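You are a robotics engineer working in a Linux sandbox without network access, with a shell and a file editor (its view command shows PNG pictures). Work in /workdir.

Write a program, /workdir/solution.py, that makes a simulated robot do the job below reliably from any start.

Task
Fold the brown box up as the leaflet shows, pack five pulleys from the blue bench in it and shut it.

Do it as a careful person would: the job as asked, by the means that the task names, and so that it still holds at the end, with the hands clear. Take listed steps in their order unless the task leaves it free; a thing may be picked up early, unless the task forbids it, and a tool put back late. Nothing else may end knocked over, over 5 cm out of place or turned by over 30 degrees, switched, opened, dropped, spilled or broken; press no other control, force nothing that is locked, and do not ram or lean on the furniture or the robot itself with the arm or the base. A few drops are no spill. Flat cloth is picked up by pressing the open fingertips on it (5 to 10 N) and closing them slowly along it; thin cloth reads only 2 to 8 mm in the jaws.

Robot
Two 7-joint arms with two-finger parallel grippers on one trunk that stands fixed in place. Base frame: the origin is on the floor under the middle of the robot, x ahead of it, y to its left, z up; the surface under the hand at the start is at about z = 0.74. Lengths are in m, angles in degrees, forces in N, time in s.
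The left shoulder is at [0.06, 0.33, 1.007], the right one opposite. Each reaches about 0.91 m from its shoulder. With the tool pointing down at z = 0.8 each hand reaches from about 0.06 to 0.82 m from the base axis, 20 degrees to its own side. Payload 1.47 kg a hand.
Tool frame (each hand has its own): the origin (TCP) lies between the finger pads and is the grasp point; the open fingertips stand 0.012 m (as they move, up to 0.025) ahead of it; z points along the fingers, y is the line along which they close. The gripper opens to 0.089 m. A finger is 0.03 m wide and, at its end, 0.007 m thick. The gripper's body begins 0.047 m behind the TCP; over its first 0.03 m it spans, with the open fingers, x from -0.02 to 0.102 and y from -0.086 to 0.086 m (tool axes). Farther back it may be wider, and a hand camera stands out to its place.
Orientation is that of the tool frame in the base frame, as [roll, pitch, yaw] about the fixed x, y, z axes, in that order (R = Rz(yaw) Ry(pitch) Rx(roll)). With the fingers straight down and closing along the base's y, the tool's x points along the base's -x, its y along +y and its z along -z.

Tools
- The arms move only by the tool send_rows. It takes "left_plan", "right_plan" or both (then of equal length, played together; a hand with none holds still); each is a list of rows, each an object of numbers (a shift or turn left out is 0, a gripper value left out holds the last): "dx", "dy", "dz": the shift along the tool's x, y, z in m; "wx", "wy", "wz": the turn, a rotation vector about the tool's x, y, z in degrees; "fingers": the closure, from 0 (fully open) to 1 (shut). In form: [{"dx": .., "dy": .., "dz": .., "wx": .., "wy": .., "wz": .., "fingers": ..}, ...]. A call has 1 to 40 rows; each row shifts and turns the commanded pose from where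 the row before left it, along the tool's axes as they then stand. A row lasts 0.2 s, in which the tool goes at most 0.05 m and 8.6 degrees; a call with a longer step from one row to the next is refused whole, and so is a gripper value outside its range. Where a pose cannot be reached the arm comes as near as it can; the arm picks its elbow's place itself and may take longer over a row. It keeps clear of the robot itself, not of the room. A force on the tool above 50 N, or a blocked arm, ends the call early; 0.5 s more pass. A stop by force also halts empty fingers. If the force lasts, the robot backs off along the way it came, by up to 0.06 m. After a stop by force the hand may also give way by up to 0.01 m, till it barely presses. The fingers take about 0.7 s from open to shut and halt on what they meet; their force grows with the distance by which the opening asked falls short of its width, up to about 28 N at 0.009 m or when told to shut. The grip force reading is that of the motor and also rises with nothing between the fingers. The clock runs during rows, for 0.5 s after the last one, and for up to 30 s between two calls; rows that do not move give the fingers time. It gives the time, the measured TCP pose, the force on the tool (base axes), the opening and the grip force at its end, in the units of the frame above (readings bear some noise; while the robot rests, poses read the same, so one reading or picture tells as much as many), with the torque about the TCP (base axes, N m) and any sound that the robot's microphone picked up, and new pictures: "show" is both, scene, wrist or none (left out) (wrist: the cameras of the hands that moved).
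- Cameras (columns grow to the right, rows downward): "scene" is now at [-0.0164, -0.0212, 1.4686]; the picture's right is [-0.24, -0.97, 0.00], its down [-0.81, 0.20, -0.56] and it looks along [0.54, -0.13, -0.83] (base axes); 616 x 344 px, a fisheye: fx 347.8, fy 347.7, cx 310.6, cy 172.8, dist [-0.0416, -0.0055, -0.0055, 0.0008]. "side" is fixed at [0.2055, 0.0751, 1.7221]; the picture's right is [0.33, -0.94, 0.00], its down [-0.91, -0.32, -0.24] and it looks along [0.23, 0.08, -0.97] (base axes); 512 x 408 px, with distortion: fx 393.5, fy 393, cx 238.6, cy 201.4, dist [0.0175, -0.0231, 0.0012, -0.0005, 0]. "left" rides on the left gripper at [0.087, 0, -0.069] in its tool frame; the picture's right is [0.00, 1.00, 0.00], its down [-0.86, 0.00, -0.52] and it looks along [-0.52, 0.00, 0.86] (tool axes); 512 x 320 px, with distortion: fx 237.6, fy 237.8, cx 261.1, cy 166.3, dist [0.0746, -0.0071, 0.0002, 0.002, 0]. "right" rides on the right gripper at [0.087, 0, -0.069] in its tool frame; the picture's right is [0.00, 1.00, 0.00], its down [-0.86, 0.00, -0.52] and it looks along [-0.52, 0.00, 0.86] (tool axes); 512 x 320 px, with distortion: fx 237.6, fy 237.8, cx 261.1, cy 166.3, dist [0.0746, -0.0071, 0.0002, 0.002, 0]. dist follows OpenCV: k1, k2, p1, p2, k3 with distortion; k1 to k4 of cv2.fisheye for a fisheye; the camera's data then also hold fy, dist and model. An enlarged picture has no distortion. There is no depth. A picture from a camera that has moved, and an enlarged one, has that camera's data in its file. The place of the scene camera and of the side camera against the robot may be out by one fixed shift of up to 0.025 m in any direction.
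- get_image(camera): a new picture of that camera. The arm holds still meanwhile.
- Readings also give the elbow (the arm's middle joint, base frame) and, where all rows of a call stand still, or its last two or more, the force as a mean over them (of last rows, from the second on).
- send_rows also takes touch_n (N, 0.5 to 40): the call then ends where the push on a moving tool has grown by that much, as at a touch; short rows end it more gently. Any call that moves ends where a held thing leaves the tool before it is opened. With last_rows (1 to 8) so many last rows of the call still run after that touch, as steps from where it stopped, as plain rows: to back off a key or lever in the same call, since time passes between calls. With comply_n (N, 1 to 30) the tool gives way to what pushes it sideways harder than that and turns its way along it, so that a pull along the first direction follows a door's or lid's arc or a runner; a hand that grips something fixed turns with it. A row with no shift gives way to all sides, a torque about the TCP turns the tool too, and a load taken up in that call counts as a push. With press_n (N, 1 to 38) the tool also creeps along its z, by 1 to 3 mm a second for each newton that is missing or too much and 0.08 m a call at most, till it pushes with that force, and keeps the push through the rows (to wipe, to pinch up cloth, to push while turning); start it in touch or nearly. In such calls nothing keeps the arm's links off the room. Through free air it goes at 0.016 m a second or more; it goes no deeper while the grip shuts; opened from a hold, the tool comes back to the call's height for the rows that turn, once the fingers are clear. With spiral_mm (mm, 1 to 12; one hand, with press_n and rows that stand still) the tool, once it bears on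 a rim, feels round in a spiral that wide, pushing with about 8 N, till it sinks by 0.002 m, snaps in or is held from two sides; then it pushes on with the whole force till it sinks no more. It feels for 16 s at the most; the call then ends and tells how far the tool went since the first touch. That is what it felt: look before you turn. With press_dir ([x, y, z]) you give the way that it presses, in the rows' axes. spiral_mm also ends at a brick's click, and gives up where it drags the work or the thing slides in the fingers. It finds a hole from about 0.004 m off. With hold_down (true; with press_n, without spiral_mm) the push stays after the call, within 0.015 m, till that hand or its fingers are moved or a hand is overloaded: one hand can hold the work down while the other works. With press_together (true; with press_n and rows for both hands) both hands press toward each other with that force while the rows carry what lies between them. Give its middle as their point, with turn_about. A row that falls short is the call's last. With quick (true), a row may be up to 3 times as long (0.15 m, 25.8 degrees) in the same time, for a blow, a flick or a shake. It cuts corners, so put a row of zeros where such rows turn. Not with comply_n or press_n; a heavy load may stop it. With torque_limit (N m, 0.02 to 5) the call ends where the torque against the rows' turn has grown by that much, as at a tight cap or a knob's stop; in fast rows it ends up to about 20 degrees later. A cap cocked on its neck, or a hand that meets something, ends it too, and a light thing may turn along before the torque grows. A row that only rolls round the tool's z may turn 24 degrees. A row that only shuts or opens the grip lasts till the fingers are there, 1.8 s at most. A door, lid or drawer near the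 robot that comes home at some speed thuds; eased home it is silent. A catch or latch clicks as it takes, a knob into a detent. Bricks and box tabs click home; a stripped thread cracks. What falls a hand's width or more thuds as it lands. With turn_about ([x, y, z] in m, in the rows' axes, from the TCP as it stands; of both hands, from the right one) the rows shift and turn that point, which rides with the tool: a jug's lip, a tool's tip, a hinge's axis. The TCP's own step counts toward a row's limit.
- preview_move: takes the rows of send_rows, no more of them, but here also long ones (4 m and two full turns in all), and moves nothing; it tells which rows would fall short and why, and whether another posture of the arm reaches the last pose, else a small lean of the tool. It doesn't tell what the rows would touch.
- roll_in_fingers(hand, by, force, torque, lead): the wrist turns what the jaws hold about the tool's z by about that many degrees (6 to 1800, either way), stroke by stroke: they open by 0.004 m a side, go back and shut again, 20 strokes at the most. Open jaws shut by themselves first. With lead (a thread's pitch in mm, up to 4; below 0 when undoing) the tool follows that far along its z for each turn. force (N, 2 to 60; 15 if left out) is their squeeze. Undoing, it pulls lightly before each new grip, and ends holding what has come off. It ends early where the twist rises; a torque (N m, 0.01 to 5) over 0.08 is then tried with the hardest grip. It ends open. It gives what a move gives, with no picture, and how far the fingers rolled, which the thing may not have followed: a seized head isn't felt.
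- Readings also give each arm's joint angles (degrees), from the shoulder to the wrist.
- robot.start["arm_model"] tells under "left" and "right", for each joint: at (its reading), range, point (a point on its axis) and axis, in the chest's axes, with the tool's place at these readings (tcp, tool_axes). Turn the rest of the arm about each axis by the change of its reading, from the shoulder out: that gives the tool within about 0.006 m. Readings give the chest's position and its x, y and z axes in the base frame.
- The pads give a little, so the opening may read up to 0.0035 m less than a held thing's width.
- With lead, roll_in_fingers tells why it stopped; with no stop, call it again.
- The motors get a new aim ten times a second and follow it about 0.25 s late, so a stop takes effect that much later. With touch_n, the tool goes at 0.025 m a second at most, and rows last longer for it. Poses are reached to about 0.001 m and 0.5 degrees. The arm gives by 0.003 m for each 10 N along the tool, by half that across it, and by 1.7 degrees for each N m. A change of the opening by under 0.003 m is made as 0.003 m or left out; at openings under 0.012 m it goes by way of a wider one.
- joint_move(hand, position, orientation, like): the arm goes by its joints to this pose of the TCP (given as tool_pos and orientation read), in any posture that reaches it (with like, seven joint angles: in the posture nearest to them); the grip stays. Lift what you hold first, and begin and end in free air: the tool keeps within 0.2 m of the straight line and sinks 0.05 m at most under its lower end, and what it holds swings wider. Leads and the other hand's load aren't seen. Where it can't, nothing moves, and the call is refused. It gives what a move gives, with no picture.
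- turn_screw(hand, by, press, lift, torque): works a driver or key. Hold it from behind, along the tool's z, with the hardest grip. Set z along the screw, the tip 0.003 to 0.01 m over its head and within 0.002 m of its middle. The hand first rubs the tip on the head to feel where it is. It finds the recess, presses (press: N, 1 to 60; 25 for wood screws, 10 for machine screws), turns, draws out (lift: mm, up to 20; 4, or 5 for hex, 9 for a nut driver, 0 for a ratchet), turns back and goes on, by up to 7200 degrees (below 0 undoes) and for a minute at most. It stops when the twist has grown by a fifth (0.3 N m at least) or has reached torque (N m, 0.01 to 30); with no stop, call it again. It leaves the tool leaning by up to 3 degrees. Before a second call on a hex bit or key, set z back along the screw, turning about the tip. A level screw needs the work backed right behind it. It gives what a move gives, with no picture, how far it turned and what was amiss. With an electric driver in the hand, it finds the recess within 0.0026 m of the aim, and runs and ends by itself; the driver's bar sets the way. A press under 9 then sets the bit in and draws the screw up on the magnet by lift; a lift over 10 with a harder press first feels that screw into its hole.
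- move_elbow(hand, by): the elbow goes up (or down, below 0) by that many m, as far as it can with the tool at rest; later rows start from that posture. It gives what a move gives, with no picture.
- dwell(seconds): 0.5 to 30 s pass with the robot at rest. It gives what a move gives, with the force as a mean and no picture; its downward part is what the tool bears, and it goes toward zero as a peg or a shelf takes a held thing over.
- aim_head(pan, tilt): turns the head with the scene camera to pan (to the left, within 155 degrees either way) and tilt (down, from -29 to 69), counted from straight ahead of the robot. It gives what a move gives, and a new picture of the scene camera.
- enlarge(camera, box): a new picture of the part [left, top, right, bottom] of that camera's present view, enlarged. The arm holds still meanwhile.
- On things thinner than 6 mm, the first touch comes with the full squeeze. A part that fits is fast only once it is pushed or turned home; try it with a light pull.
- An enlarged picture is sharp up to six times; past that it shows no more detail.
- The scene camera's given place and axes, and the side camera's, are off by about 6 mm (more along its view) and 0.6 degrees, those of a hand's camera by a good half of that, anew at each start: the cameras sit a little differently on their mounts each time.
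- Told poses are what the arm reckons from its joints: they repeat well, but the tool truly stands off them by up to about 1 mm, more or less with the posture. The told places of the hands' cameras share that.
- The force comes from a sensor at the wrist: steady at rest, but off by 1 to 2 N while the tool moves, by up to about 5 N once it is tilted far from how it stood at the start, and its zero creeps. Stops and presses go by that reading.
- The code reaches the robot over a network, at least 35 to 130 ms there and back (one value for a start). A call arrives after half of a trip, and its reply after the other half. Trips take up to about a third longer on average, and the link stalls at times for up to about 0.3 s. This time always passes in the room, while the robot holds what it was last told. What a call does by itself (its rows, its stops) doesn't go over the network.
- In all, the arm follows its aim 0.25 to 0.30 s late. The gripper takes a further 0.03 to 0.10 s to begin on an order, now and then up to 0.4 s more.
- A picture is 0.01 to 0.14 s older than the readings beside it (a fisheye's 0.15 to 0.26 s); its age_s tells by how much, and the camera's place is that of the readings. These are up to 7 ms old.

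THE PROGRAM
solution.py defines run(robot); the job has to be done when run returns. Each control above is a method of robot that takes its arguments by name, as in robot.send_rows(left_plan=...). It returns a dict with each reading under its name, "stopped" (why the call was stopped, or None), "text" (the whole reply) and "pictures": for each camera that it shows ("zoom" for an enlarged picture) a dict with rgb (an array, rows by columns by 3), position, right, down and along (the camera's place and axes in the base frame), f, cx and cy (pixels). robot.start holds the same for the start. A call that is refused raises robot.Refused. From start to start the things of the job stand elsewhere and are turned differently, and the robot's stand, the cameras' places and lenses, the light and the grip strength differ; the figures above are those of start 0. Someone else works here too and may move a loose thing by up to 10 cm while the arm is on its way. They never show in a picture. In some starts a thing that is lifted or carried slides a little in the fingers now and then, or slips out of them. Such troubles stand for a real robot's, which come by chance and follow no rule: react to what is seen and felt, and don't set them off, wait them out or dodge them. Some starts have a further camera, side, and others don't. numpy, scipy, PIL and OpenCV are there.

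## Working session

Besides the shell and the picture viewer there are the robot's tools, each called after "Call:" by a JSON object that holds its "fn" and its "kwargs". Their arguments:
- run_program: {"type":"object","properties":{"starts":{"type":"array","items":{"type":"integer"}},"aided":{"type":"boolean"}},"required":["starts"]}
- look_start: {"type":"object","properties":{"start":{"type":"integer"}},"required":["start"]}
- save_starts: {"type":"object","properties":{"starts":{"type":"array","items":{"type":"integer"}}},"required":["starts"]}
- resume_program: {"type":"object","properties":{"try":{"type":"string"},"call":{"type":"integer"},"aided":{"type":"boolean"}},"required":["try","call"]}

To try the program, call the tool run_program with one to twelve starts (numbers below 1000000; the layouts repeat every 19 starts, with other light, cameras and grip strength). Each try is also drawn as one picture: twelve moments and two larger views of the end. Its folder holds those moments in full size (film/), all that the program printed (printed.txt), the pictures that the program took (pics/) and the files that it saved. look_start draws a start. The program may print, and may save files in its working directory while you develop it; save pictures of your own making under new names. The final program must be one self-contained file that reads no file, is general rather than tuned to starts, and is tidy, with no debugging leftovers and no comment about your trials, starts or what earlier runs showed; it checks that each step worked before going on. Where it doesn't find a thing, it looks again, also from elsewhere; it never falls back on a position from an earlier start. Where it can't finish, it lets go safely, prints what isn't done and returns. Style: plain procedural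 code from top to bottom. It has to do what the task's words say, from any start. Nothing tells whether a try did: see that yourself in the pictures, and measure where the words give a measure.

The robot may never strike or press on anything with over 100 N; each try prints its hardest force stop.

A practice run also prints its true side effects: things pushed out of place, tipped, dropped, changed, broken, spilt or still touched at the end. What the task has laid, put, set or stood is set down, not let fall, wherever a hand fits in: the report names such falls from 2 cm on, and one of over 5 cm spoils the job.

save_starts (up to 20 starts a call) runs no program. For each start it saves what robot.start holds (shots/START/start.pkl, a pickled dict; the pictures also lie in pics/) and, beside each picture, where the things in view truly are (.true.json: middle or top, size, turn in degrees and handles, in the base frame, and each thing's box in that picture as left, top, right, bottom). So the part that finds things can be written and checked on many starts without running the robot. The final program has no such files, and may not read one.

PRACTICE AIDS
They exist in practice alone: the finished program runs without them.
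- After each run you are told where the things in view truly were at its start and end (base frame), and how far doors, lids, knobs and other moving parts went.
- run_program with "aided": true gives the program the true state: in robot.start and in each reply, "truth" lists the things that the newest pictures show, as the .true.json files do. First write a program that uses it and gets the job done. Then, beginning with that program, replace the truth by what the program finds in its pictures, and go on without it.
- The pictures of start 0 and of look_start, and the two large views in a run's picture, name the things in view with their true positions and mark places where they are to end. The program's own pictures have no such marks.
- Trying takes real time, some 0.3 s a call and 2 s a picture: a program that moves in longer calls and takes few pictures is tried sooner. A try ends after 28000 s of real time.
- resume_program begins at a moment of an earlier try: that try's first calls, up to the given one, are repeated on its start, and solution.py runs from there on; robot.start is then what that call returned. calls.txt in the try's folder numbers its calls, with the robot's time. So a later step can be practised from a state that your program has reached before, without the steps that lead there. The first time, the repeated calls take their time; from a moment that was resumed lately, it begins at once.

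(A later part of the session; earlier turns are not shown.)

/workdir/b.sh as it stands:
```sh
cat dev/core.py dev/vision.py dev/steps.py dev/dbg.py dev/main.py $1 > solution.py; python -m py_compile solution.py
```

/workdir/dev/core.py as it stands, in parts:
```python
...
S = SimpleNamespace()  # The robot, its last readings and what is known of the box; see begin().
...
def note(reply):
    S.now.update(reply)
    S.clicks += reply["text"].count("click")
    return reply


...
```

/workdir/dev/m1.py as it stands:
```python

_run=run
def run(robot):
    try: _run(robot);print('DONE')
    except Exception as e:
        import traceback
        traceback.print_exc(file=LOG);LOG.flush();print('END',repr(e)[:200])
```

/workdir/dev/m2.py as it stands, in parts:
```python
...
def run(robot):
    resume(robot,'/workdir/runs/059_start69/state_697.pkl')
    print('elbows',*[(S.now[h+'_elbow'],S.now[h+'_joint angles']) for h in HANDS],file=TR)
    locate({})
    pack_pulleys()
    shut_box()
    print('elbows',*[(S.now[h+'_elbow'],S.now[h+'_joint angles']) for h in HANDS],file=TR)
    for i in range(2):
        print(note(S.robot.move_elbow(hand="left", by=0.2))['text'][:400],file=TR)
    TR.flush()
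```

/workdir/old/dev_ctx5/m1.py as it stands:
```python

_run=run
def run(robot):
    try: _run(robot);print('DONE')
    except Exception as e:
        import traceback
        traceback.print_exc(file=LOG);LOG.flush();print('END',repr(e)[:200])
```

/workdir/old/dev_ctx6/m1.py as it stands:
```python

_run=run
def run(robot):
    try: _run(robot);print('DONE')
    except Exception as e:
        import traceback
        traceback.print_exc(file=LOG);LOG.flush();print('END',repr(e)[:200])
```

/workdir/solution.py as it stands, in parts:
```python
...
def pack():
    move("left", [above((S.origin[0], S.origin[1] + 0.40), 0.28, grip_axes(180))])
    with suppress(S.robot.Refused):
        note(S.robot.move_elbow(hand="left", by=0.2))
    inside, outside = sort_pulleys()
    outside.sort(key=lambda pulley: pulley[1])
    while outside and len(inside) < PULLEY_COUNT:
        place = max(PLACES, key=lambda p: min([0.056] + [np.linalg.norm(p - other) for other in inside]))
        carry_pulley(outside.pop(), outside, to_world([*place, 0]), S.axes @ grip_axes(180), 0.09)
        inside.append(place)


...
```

```bash
cd /workdir && grep -E -A1 "elbows|broken|pack:|elbow" runs/064_start69/trace.txt | grep -v carry_pulley | cut -c1-360 | head -50; tail -3 runs/064_start69/log.txt
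```

```text
elbows ([0.0919, 0.054, 1.1139], [91.7, 75.3, -129.6, 136.2, 61.9, 95.2, -52.7]) ([0.12, -0.4082, 1.2881], [-78.3, 23.4, 125.2, 124.2, -34.3, 65.2, 60.9])
699.2 watch:557<locate:570 l [ 89.6 217.1 256.2] F[0.4 0.8 0.1] g0 r [  83.7 -202.   255.3] F[-0.  -0.4 -0.4] g0 
--
701.9 pack:1026<tried:1159 l [  5.6 400.4 256.5] F[0.3 0.7 0.2] g0 r [  83.4 -201.6  255.6] F[-0.1 -0.1 -0.1] g0 
703.8 pack:1028<tried:1159 l [  6.  400.4 255.7] F[0.4 0.8 0.1] g0 r [  83.3 -201.5  255.6] F[-0.2 -0.3 -0.1] g0 
pulleys 5 [[0.302, -0.165], [0.391, -0.085], [0.551, -0.101], [0.427, -0.163], [0.316, -0.077]] []
elbows ([0.01, 0.268, 1.2939], [135.1, 25.5, -170.8, 132.4, 4.0, 72.9, -37.5]) ([0.1202, -0.4201, 1.2842], [-79.2, 25.9, 126.6, 125.1, -35.3, 64.7, 62.1]) time_s: 703.8
left_tool_pos: [0.3496, 0.5252, 1.02]
--
left_elbow: [0.01, 0.268, 1.293
--
elbows ([0.01, 0.268, 1.2939], [134.8, 25.5, -170.6, 132.3, 4.2, 72.9, -37.7]) ([0.0632, -0.1461, 1.2409], [-78.5, -30.8, 130.5, 108.2, 29.0, 53.9, 37.1]) time_s: 720.7
left_tool_pos: [0.3498, 0.5251, 1.0203]
--
left_elbow: [0.01, 0.268, 1.29
--
elbows ([0.01, 0.267, 1.2942], [134.7, 25.5, -170.4, 132.3, 4.2, 72.9, -37.8]) ([0.0941, -0.1051, 1.199], [-89.1, -42.3, 134.0, 90.2, 33.1, 61.8, 36.0]) time_s: 740.5
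left_tool_pos: [0.3498, 0.5252, 1.0204]
--
left_elbow: [0.01, 0.267, 1.29
--
elbows ([0.011, 0.2671, 1.294], [134.6, 25.5, -170.4, 132.3, 4.3, 72.9, -37.8]) ([0.0439, -0.1351, 1.2309], [-73.4, -33.8, 130.4, 104.4, 30.7, 56.3, 43.1]) time_s: 758.7
left_tool_pos: [0.3498, 0.5252, 1.0204]
--
left_elbow: [0.011, 0.2671, 1.
--
elbows ([0.011, 0.2669, 1.2941], [134.5, 25.5, -170.3, 132.3, 4.3, 73.0, -37.8]) ([0.2381, -0.275, 1.2389], [4.2, 32.0, 53.1, 109.0, -31.4, 54.7, 71.2]) time_s: 776.1
left_tool_pos: [0.3497, 0.5252, 1.0203]
--
left_elbow: [0.011, 0.2669, 1.
--
elbows ([0.029, 0.0929, 1.184], [106.9, 59.8, -131.1, 138.3, 50.7, 79.4, -44.3]) ([-0.02, -0.2499, 1.2821], [-23.2, -26.9, 53.8, 126.9, 16.7, 57.2, 22.4])
864.4 run:1276<<module>:74 l [ 88.4 221.9 255.3] F[0.5 1.  0.3] g0 r [  83.7 -197.   256.3] F[ 0.2 -0.6 -0.5] g0 
--
left_elbow: [-0.0539, 0.3011, 1.2809]
left hand out of reach, approached as far as the arm can: row 1
--
left_elbow: [-0.054, 0.3009, 1.28]
left hand out of reach, approached as far as the arm can: row 1
run cpu0 bare0.000 t699 box [349. 124.] 0.9
pack_pulleys cpu0 bare0.000 t796 box [349. 124.] 0.8
shut_lid cpu4 bare0.000 t859 box [349. 120.] 0.6 bw=86 lid=92 fl=86
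```

```bash
cd /workdir && python - <<'EOF'
p='dev/steps.py';s=open(p).read()
s=s.replace('''    with suppress(S.robot.Refused):
        note(S.robot.move_elbow(hand="left", by=0.2))
''','''    note(S.robot.move_elbow(hand="left", by=0.2))
''')
open(p,'w').write(s)
EOF
mkdir -p old/dev_ctx8 && cp dev/*.py old/dev_ctx8/
```

```text
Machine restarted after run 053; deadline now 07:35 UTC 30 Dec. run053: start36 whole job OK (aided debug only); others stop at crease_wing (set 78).
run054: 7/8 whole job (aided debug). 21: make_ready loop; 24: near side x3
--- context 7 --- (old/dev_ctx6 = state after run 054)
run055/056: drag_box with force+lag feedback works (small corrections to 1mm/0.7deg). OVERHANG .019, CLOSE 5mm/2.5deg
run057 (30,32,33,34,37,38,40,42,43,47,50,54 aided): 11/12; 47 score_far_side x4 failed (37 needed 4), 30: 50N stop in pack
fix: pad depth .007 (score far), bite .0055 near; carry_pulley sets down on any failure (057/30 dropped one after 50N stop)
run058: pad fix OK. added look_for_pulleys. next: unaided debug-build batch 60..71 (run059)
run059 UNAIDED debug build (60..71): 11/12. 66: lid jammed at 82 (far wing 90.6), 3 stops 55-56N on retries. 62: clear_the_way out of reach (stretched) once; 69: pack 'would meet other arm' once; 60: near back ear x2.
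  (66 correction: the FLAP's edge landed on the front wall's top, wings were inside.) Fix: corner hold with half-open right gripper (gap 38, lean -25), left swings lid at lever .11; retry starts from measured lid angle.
```

```bash
cd /workdir
sh b.sh dev/m1.py
```

```text
(no output)
```

Call:
{"fn": "run_program", "kwargs": {"starts": [72,73,74,75,76,77,78,79,80,81,82,83], "aided": false}}

```text
start 72: the program ran to its end; ended at 912 s after 479 calls; force stops 0; side effects: none; picture: runs/065_start72/film.png
truly, at the start (base frame, m): brown box middle [0.499, 0.232, 0.741], turned 9.0 degrees; pulley middle [0.574, -0.179, 0.749], turned 5.0 degrees; brown box inside top [0.498, 0.234, 0.743], turned 9.0 degrees; pulley middle [0.397, -0.041, 0.749], turned -61.0 degrees; pulley middle [0.489, -0.052, 0.749], turned -31.0 degrees; pulley middle [0.39, -0.18, 0.749], turned -68.0 degrees; pulley middle [0.63, -0.016, 0.749], turned 20.0 degrees; brown box left side middle [0.384, 0.214, 0.741], turned to 0.0 degrees (shut 90.0, open 0.0); brown box left front ear middle [0.403, 0.093, 0.741], turned to -0.0 degrees (shut 90.0, open 0.0); brown box front wall middle [0.517, 0.113, 0.741], turned to -0.0 degrees (shut 90.0, open 0.0); brown box left back ear middle [0.366, 0.333, 0.741], turned to 0.0 degrees (shut 90.0, open 0.0); brown box wall top middle [0.521, 0.086, 0.741], turned to -0.0 degrees (shut 90.0, open 0.0); brown box back wall middle [0.48, 0.351, 0.741], turned to -0.0 degrees (shut 90.0, open 0.0); brown box inner wall middle [0.525, 0.059, 0.741], turned to 0.0 degrees (shut 90.0, open 0.0); brown box right side middle [0.613, 0.25, 0.741], turned to 0.0 degrees (shut 90.0, open 0.0); brown box right front ear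 middle [0.631, 0.128, 0.741], turned to -0.0 degrees (shut 90.0, open 0.0)
truly, at the end (base frame, m): brown box middle [0.449, 0.119, 0.741], turned 0.0 degrees; pulley middle [0.447, 0.124, 0.752], turned 18.0 degrees; brown box inside top [0.449, 0.121, 0.743], turned 0.0 degrees; pulley middle [0.494, 0.166, 0.752], turned -61.0 degrees; pulley middle [0.399, 0.164, 0.752], turned -32.0 degrees; pulley middle [0.496, 0.082, 0.752], turned 6.0 degrees; pulley middle [0.4, 0.081, 0.752], turned -69.0 degrees; brown box wall top middle [0.449, 0.025, 0.79], turned to 90.6 degrees (shut 90.0, open 0.0); brown box right front ear middle [0.512, 0.026, 0.766], turned to 89.6 degrees (shut 90.0, open 0.0); brown box front wall middle [0.449, 0.022, 0.766], turned to 89.4 degrees (shut 90.0, open 0.0); brown box lid flap middle [0.449, 0.034, 0.768], turned to 86.6 degrees (shut 90.0, open 0.0); brown box inner wall middle [0.449, 0.029, 0.766], turned to 88.6 degrees (shut 90.0, open 0.0); brown box back wall middle [0.448, 0.217, 0.766], turned to 87.4 degrees (shut 90.0, open 0.0); brown box left front ear middle [0.387, 0.025, 0.765], turned to 89.6 degrees (shut 90.0, open 0.0); brown box lid middle [0.449, 0.126, 0.789], turned to 93.1 degrees (shut 90.0, open 0.0); brown box left back ear middle [0.384, 0.212, 0.765], turned to 89.4 degrees (shut 90.0, open 0.0)
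truly, parts that move: brown box left side turns from 90 (shut) to 0 (open) degrees: 0 at the start, 0 to 148.4 on the way, 90.2 at the end; brown box left front ear turns from 90 (shut) to 0 (open) degrees: -0 at the start, -35.1 to 154.6 on the way, 89.6 at the end; brown box front wall turns from 90 (shut) to 0 (open) degrees: -0 at the start, -0.1 to 90.6 on the way, 89.4 at the end; brown box left back ear turns from 90 (shut) to 0 (open) degrees: 0 at the start, -35 to 154.8 on the way, 89.4 at the end; brown box wall top turns from 90 (shut) to 0 (open) degrees: -0 at the start, -0 to 97.3 on the way, 90.6 at the end; brown box back wall turns from 90 (shut) to 0 (open) degrees: -0 at the start, -0 to 90.5 on the way, 87.4 at the end; brown box inner wall turns from 90 (shut) to 0 (open) degrees: 0 at the start, -0.1 to 109.6 on the way, 88.6 at the end; brown box right side turns from 90 (shut) to 0 (open) degrees: 0 at the start, -0.1 to 145 on the way, 89.3 at the end
The box is folded, packed and shut.
DONE

start 73: the program ran to its end; ended at 937 s after 476 calls; force stops 0; side effects: none; picture: runs/065_start73/film.png
truly, at the start (base frame, m): brown box middle [0.386, 0.248, 0.741], turned 10.0 degrees; pulley middle [0.542, 0.047, 0.749], turned -10.0 degrees; brown box inside top [0.385, 0.25, 0.743], turned 10.0 degrees; pulley middle [0.486, -0.115, 0.749], turned -36.0 degrees; pulley middle [0.275, -0.011, 0.749], turned -90.0 degrees; pulley middle [0.308, -0.155, 0.749], turned -40.0 degrees; pulley middle [0.359, -0.017, 0.749], turned -53.0 degrees; brown box right side middle [0.5, 0.269, 0.741], turned to 0.0 degrees (shut 90.0, open 0.0); brown box back wall middle [0.364, 0.367, 0.741], turned to -0.0 degrees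 (shut 90.0, open 0.0); brown box right back ear middle [0.478, 0.388, 0.741], turned to 0.0 degrees (shut 90.0, open 0.0); brown box left side middle [0.272, 0.227, 0.741], turned to 0.0 degrees (shut 90.0, open 0.0); brown box front wall middle [0.408, 0.13, 0.741], turned to -0.0 degrees (shut 90.0, open 0.0); brown box left back ear middle [0.25, 0.346, 0.741], turned to 0.0 degrees (shut 90.0, open 0.0); brown box right front ear middle [0.522, 0.149, 0.741], turned to -0.0 degrees (shut 90.0, open 0.0); brown box wall top middle [0.413, 0.103, 0.741], turned to -0.0 degrees (shut 90.0, open 0.0); brown box inner wall middle [0.418, 0.076, 0.741], turned to 0.0 degrees (shut 90.0, open 0.0)
truly, at the end (base frame, m): brown box middle [0.357, 0.122, 0.741], turned 1.0 degrees; pulley middle [0.357, 0.125, 0.752], turned -14.0 degrees; brown box inside top [0.357, 0.124, 0.743], turned 1.0 degrees; pulley middle [0.404, 0.17, 0.752], turned -108.0 degrees; pulley middle [0.309, 0.085, 0.752], turned 66.0 degrees; pulley middle [0.309, 0.168, 0.752], turned -35.0 degrees; pulley middle [0.406, 0.085, 0.752], turned -39.0 degrees; brown box wall top middle [0.358, 0.028, 0.789], turned to 91.8 degrees (shut 90.0, open 0.0); brown box right front ear middle [0.421, 0.029, 0.766], turned to 89.6 degrees (shut 90.0, open 0.0); brown box right back ear middle [0.421, 0.216, 0.766], turned to 89.4 degrees (shut 90.0, open 0.0); brown box front wall middle [0.358, 0.025, 0.766], turned to 89.4 degrees (shut 90.0, open 0.0); brown box inner wall middle [0.358, 0.032, 0.766], turned to 87.3 degrees (shut 90.0, open 0.0); brown box lid flap middle [0.358, 0.037, 0.767], turned to 86.2 degrees (shut 90.0, open 0.0); brown box back wall middle [0.356, 0.22, 0.766], turned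 to 87.4 degrees (shut 90.0, open 0.0); leaflet middle [0.676, 0.398, 0.873], turned -90.0 degrees; brown box left front ear middle [0.296, 0.028, 0.765], turned to 89.6 degrees (shut 90.0, open 0.0)
truly, parts that move: brown box right side turns from 90 (shut) to 0 (open) degrees: 0 at the start, -0.1 to 146.1 on the way, 89.4 at the end; brown box back wall turns from 90 (shut) to 0 (open) degrees: -0 at the start, -0 to 90.5 on the way, 87.4 at the end; brown box right back ear turns from 90 (shut) to 0 (open) degrees: 0 at the start, -27.5 to 152.8 on the way, 89.4 at the end; brown box left side turns from 90 (shut) to 0 (open) degrees: 0 at the start, 0 to 148.2 on the way, 90.4 at the end; brown box front wall turns from 90 (shut) to 0 (open) degrees: -0 at the start, -0.2 to 90.6 on the way, 89.4 at the end; brown box left back ear turns from 90 (shut) to 0 (open) degrees: 0 at the start, -34.1 to 154.3 on the way, 89.4 at the end; brown box right front ear turns from 90 (shut) to 0 (open) degrees: -0 at the start, -27.6 to 152.6 on the way, 89.6 at the end; brown box wall top turns from 90 (shut) to 0 (open) degrees: -0 at the start, -0 to 97.2 on the way, 91.8 at the end
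The box is folded, packed and shut.
DONE

start 74: the program ran to its end; ended at 937 s after 498 calls; force stops 0; side effects: none; picture: runs/065_start74/film.png
truly, at the start (base frame, m): brown box middle [0.577, 0.324, 0.741], turned -21.0 degrees; pulley middle [0.452, -0.003, 0.749], turned -64.0 degrees; brown box inside top [0.578, 0.326, 0.743], turned -21.0 degrees; pulley middle [0.551, -0.141, 0.749], turned 21.0 degrees; pulley middle [0.462, 0.094, 0.749], turned -57.0 degrees; pulley middle [0.423, -0.085, 0.749], turned -65.0 degrees; pulley middle [0.549, 0.026, 0.749], turned 17.0 degrees; brown box left front ear middle [0.425, 0.252, 0.741], turned to -0.0 degrees (shut 90.0, open 0.0); brown box left side middle [0.469, 0.366, 0.741], turned to 0.0 degrees (shut 90.0, open 0.0); brown box front wall middle [0.533, 0.212, 0.741], turned to -0.0 degrees (shut 90.0, open 0.0); brown box wall top middle [0.523, 0.186, 0.741], turned to -0.0 degrees (shut 90.0, open 0.0); brown box inner wall middle [0.513, 0.161, 0.741], turned to 0.0 degrees (shut 90.0, open 0.0); brown box left back ear middle [0.513, 0.478, 0.741], turned to 0.0 degrees (shut 90.0, open 0.0); brown box right front ear middle [0.64, 0.168, 0.741], turned to -0.0 degrees (shut 90.0, open 0.0)
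truly, at the end (base frame, m): brown box middle [0.499, 0.119, 0.741], turned 1.0 degrees; pulley middle [0.451, 0.165, 0.752], turned -115.0 degrees; brown box inside top [0.499, 0.12, 0.743], turned 1.0 degrees; pulley middle [0.548, 0.083, 0.752], turned 17.0 degrees; pulley middle [0.499, 0.123, 0.752], turned -45.0 degrees; pulley middle [0.546, 0.166, 0.752], turned 18.0 degrees; brown box wall top middle [0.5, 0.025, 0.789], turned to 91.5 degrees (shut 90.0, open 0.0); brown box right front ear middle [0.562, 0.026, 0.766], turned to 89.6 degrees (shut 90.0, open 0.0); brown box front wall middle [0.5, 0.022, 0.766], turned to 89.4 degrees (shut 90.0, open 0.0); brown box lid flap middle [0.5, 0.033, 0.768], turned to 86.5 degrees (shut 90.0, open 0.0); brown box inner wall middle [0.5, 0.029, 0.766], turned to 87.7 degrees (shut 90.0, open 0.0); brown box right back ear middle [0.563, 0.213, 0.766], turned to 89.4 degrees (shut 90.0, open 0.0); brown box back wall middle [0.498, 0.216, 0.766], turned to 87.4 degrees (shut 90.0, open 0.0); brown box left front ear middle [0.438, 0.025, 0.765], turned to 89.6 degrees (shut 90.0, open 0.0); brown box left back ear middle [0.434, 0.211, 0.765], turned to 89.4 degrees (shut 90.0, open 0.0); brown box lid middle [0.499, 0.126, 0.789], turned to 93.1 degrees (shut 90.0, open 0.0)
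truly, parts that move: brown box left front ear turns from 90 (shut) to 0 (open) degrees: -0 at the start, -27.9 to 153.8 on the way, 89.6 at the end; brown box left side turns from 90 (shut) to 0 (open) degrees: 0 at the start, 0 to 146.7 on the way, 90.3 at the end; brown box front wall turns from 90 (shut) to 0 (open) degrees: -0 at the start, -0.1 to 90.6 on the way, 89.4 at the end; brown box wall top turns from 90 (shut) to 0 (open) degrees: -0 at the start, -0 to 97.3 on the way, 91.5 at the end; brown box inner wall turns from 90 (shut) to 0 (open) degrees: 0 at the start, 0 to 108 on the way, 87.7 at the end; brown box left back ear turns from 90 (shut) to 0 (open) degrees: 0 at the start, -27.9 to 154.1 on the way, 89.4 at the end; brown box right front ear turns from 90 (shut) to 0 (open) degrees: -0 at the start, -22.3 to 150.6 on the way, 89.6 at the end; brown box left lid wing turns from 90 (shut) to 0 (open) degrees: 0 at the start, -0.1 to 157.9 on the way, 93 at the end
The box is folded, packed and shut.
DONE

start 75: the program ran to its end; ended at 954 s after 509 calls; force stops 0; side effects: none; picture: runs/065_start75/film.png
truly, at the start (base frame, m): brown box middle [0.593, 0.267, 0.741], turned 22.0 degrees; pulley middle [0.455, -0.042, 0.749], turned 13.0 degrees; brown box inside top [0.592, 0.269, 0.743], turned 22.0 degrees; pulley middle [0.549, -0.019, 0.749], turned -35.0 degrees; pulley middle [0.474, -0.149, 0.749], turned -44.0 degrees; pulley middle [0.633, -0.019, 0.749], turned -7.0 degrees; pulley middle [0.47, 0.067, 0.749], turned -88.0 degrees; brown box left side middle [0.486, 0.224, 0.741], turned to 0.0 degrees (shut 90.0, open 0.0); brown box left back ear middle [0.441, 0.336, 0.741], turned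 to 0.0 degrees (shut 90.0, open 0.0); brown box left front ear middle [0.531, 0.111, 0.741], turned to -0.0 degrees (shut 90.0, open 0.0); brown box inner wall middle [0.658, 0.105, 0.741], turned to 0.0 degrees (shut 90.0, open 0.0); brown box back wall middle [0.548, 0.379, 0.741], turned to -0.0 degrees (shut 90.0, open 0.0); brown box wall top middle [0.648, 0.13, 0.741], turned to -0.0 degrees (shut 90.0, open 0.0); brown box left lid wing middle [0.406, 0.45, 0.741], turned to 0.0 degrees (shut 90.0, open 0.0); brown box front wall middle [0.638, 0.155, 0.741], turned to -0.0 degrees (shut 90.0, open 0.0); brown box lid middle [0.505, 0.487, 0.741], turned to 0.0 degrees (shut 90.0, open 0.0)
truly, at the end (base frame, m): brown box middle [0.504, 0.126, 0.741], turned 1.0 degrees; pulley middle [0.553, 0.173, 0.752], turned -48.0 degrees; brown box inside top [0.504, 0.128, 0.743], turned 1.0 degrees; pulley middle [0.552, 0.089, 0.752], turned -74.0 degrees; pulley middle [0.457, 0.089, 0.752], turned -7.0 degrees; pulley middle [0.504, 0.131, 0.752], turned 14.0 degrees; pulley middle [0.456, 0.173, 0.752], turned -44.0 degrees; brown box wall top middle [0.505, 0.033, 0.789], turned to 91.4 degrees (shut 90.0, open 0.0); brown box right front ear middle [0.568, 0.034, 0.766], turned to 89.6 degrees (shut 90.0, open 0.0); brown box front wall middle [0.505, 0.029, 0.766], turned to 89.4 degrees (shut 90.0, open 0.0); brown box inner wall middle [0.505, 0.037, 0.766], turned to 87.8 degrees (shut 90.0, open 0.0); brown box lid flap middle [0.505, 0.041, 0.767], turned to 86.3 degrees (shut 90.0, open 0.0); brown box right back ear middle [0.568, 0.22, 0.766], turned to 89.4 degrees (shut 90.0, open 0.0); brown box back wall middle [0.503, 0.224, 0.766], turned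 to 87.4 degrees (shut 90.0, open 0.0); brown box left front ear middle [0.443, 0.032, 0.765], turned to 89.6 degrees (shut 90.0, open 0.0); brown box left back ear middle [0.439, 0.219, 0.765], turned to 89.4 degrees (shut 90.0, open 0.0)
truly, parts that move: brown box left side turns from 90 (shut) to 0 (open) degrees: 0 at the start, 0 to 146.8 on the way, 90.2 at the end; brown box left back ear turns from 90 (shut) to 0 (open) degrees: 0 at the start, -27.9 to 154.8 on the way, 89.4 at the end; brown box left front ear turns from 90 (shut) to 0 (open) degrees: -0 at the start, -28 to 154.1 on the way, 89.6 at the end; brown box inner wall turns from 90 (shut) to 0 (open) degrees: 0 at the start, 0 to 108.6 on the way, 87.8 at the end; brown box back wall turns from 90 (shut) to 0 (open) degrees: -0 at the start, -0 to 90.5 on the way, 87.4 at the end; brown box wall top turns from 90 (shut) to 0 (open) degrees: -0 at the start, -0 to 97.2 on the way, 91.4 at the end; brown box left lid wing turns from 90 (shut) to 0 (open) degrees: 0 at the start, 0 to 160.2 on the way, 94.2 at the end; brown box front wall turns from 90 (shut) to 0 (open) degrees: -0 at the start, -0.1 to 90.6 on the way, 89.4 at the end
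The box is folded, packed and shut.
DONE

start 76: the program ran to its end; ended at 916 s after 498 calls; force stops 0; side effects: none; picture: runs/065_start76/film.png
truly, at the start (base frame, m): brown box middle [0.485, 0.202, 0.741], turned 1.0 degrees; pulley middle [0.38, -0.144, 0.749], turned -88.0 degrees; brown box inside top [0.485, 0.203, 0.743], turned 1.0 degrees; pulley middle [0.361, -0.007, 0.749], turned -87.0 degrees; pulley middle [0.502, -0.148, 0.749], turned -13.0 degrees; pulley middle [0.45, -0.025, 0.749], turned -40.0 degrees; pulley middle [0.542, -0.062, 0.749], turned 5.0 degrees; brown box back wall middle [0.483, 0.322, 0.741], turned to -0.0 degrees (shut 90.0, open 0.0); brown box left back ear middle [0.368, 0.32, 0.741], turned to 0.0 degrees (shut 90.0, open 0.0); brown box left side middle [0.369, 0.2, 0.741], turned to 0.0 degrees (shut 90.0, open 0.0); brown box right back ear middle [0.599, 0.323, 0.741], turned to 0.0 degrees (shut 90.0, open 0.0); brown box right side middle [0.6, 0.203, 0.741], turned to 0.0 degrees (shut 90.0, open 0.0); brown box lid middle [0.482, 0.438, 0.741], turned to 0.0 degrees (shut 90.0, open 0.0); brown box inner wall middle [0.487, 0.026, 0.741], turned to 0.0 degrees (shut 90.0, open 0.0); brown box left lid wing middle [0.376, 0.44, 0.741], turned to 0.0 degrees (shut 90.0, open 0.0); brown box wall top middle [0.487, 0.053, 0.741], turned to -0.0 degrees (shut 90.0, open 0.0)
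truly, at the end (base frame, m): brown box middle [0.403, 0.117, 0.741], turned 1.0 degrees; pulley middle [0.403, 0.12, 0.752], turned -86.0 degrees; brown box inside top [0.403, 0.118, 0.743], turned 1.0 degrees; pulley middle [0.452, 0.162, 0.752], turned -80.0 degrees; pulley middle [0.356, 0.078, 0.752], turned 7.0 degrees; pulley middle [0.354, 0.161, 0.752], turned -87.0 degrees; pulley middle [0.451, 0.078, 0.752], turned 8.0 degrees; brown box wall top middle [0.404, 0.023, 0.789], turned to 90.9 degrees (shut 90.0, open 0.0); brown box right front ear middle [0.467, 0.024, 0.766], turned to 89.6 degrees (shut 90.0, open 0.0); brown box front wall middle [0.404, 0.02, 0.766], turned to 89.4 degrees (shut 90.0, open 0.0); brown box inner wall middle [0.404, 0.027, 0.766], turned to 88.3 degrees (shut 90.0, open 0.0); brown box lid flap middle [0.404, 0.031, 0.767], turned to 86.4 degrees (shut 90.0, open 0.0); brown box back wall middle [0.402, 0.214, 0.766], turned to 87.4 degrees (shut 90.0, open 0.0); brown box left front ear middle [0.342, 0.022, 0.765], turned to 89.6 degrees (shut 90.0, open 0.0); brown box lid middle [0.403, 0.124, 0.788], turned to 93.3 degrees (shut 90.0, open 0.0); brown box left back ear middle [0.337, 0.209, 0.765], turned to 89.4 degrees (shut 90.0, open 0.0)
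truly, parts that move: brown box back wall turns from 90 (shut) to 0 (open) degrees: -0 at the start, -0 to 90.5 on the way, 87.4 at the end; brown box left back ear turns from 90 (shut) to 0 (open) degrees: 0 at the start, -32.9 to 154.2 on the way, 89.4 at the end; brown box left side turns from 90 (shut) to 0 (open) degrees: 0 at the start, 0 to 147.9 on the way, 90.4 at the end; brown box right back ear turns from 90 (shut) to 0 (open) degrees: 0 at the start, -27.5 to 151.9 on the way, 89.4 at the end; brown box right side turns from 90 (shut) to 0 (open) degrees: 0 at the start, -0.1 to 146.1 on the way, 89.3 at the end; brown box lid turns from 90 (shut) to 0 (open) degrees: 0 at the start, -3.5 to 93.3 on the way, 93.3 at the end; brown box inner wall turns from 90 (shut) to 0 (open) degrees: 0 at the start, 0 to 108.9 on the way, 88.3 at the end; brown box left lid wing turns from 90 (shut) to 0 (open) degrees: 0 at the start, -0.2 to 158.1 on the way, 93.1 at the end
The box is folded, packed and shut.
DONE

start 77: the program ran to its end; ended at 933 s after 497 calls; force stops 0; side effects: none; picture: runs/065_start77/film.png
truly, at the start (base frame, m): brown box middle [0.443, 0.195, 0.741], turned -20.0 degrees; pulley middle [0.318, -0.03, 0.749], turned -91.0 degrees; brown box inside top [0.443, 0.196, 0.743], turned -20.0 degrees; pulley middle [0.444, -0.072, 0.749], turned -38.0 degrees; pulley middle [0.35, -0.137, 0.749], turned -98.0 degrees; pulley middle [0.517, -0.19, 0.749], turned -2.0 degrees; pulley middle [0.526, -0.075, 0.749], turned -10.0 degrees; brown box front wall middle [0.401, 0.081, 0.741], turned to -0.0 degrees (shut 90.0, open 0.0); brown box left side middle [0.334, 0.235, 0.741], turned to 0.0 degrees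 (shut 90.0, open 0.0); brown box right side middle [0.551, 0.155, 0.741], turned to 0.0 degrees (shut 90.0, open 0.0); brown box wall top middle [0.392, 0.056, 0.741], turned to -0.0 degrees (shut 90.0, open 0.0); brown box back wall middle [0.484, 0.308, 0.741], turned to -0.0 degrees (shut 90.0, open 0.0); brown box left front ear middle [0.292, 0.12, 0.741], turned to -0.0 degrees (shut 90.0, open 0.0); brown box inner wall middle [0.382, 0.03, 0.741], turned to 0.0 degrees (shut 90.0, open 0.0); brown box right front ear middle [0.509, 0.04, 0.741], turned to -0.0 degrees (shut 90.0, open 0.0); brown box left back ear middle [0.376, 0.347, 0.741], turned to 0.0 degrees (shut 90.0, open 0.0)
truly, at the end (base frame, m): brown box middle [0.406, 0.122, 0.741], turned 1.0 degrees; pulley middle [0.356, 0.167, 0.752], turned -131.0 degrees; brown box inside top [0.405, 0.124, 0.743], turned 1.0 degrees; pulley middle [0.406, 0.126, 0.752], turned -134.0 degrees; pulley middle [0.358, 0.083, 0.752], turned -50.0 degrees; pulley middle [0.454, 0.169, 0.752], turned -98.0 degrees; pulley middle [0.456, 0.086, 0.752], turned -1.0 degrees; brown box wall top middle [0.407, 0.028, 0.789], turned to 91.9 degrees (shut 90.0, open 0.0); brown box right front ear middle [0.47, 0.03, 0.766], turned to 89.6 degrees (shut 90.0, open 0.0); brown box right back ear middle [0.469, 0.217, 0.766], turned to 89.4 degrees (shut 90.0, open 0.0); brown box front wall middle [0.407, 0.025, 0.766], turned to 89.4 degrees (shut 90.0, open 0.0); brown box inner wall middle [0.407, 0.032, 0.766], turned to 87.2 degrees (shut 90.0, open 0.0); brown box lid flap middle [0.407, 0.037, 0.767], turned to 86.3 degrees (shut 90.0, open 0.0); brown box back wall middle [0.404, 0.22, 0.766], turned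 to 87.4 degrees (shut 90.0, open 0.0); brown box left front ear middle [0.345, 0.028, 0.765], turned to 89.6 degrees (shut 90.0, open 0.0); brown box lid middle [0.405, 0.129, 0.788], turned to 93.4 degrees (shut 90.0, open 0.0)
truly, parts that move: brown box front wall turns from 90 (shut) to 0 (open) degrees: -0 at the start, -0.2 to 90.6 on the way, 89.4 at the end; brown box left side turns from 90 (shut) to 0 (open) degrees: 0 at the start, 0 to 147.6 on the way, 90.3 at the end; brown box right side turns from 90 (shut) to 0 (open) degrees: 0 at the start, -0.1 to 145.4 on the way, 89.4 at the end; brown box wall top turns from 90 (shut) to 0 (open) degrees: -0 at the start, -0 to 97.2 on the way, 91.9 at the end; brown box back wall turns from 90 (shut) to 0 (open) degrees: -0 at the start, -0 to 90.5 on the way, 87.4 at the end; brown box left front ear turns from 90 (shut) to 0 (open) degrees: -0 at the start, -31.6 to 152.8 on the way, 89.6 at the end; brown box inner wall turns from 90 (shut) to 0 (open) degrees: 0 at the start, 0 to 108 on the way, 87.2 at the end; brown box right front ear turns from 90 (shut) to 0 (open) degrees: -0 at the start, -25.6 to 154.3 on the way, 89.6 at the end
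The box is folded, packed and shut.
DONE

start 78: the program ran to its end; ended at 957 s after 508 calls; force stops 1, the hardest at 50 N; side effects: none; picture: runs/065_start78/film.png
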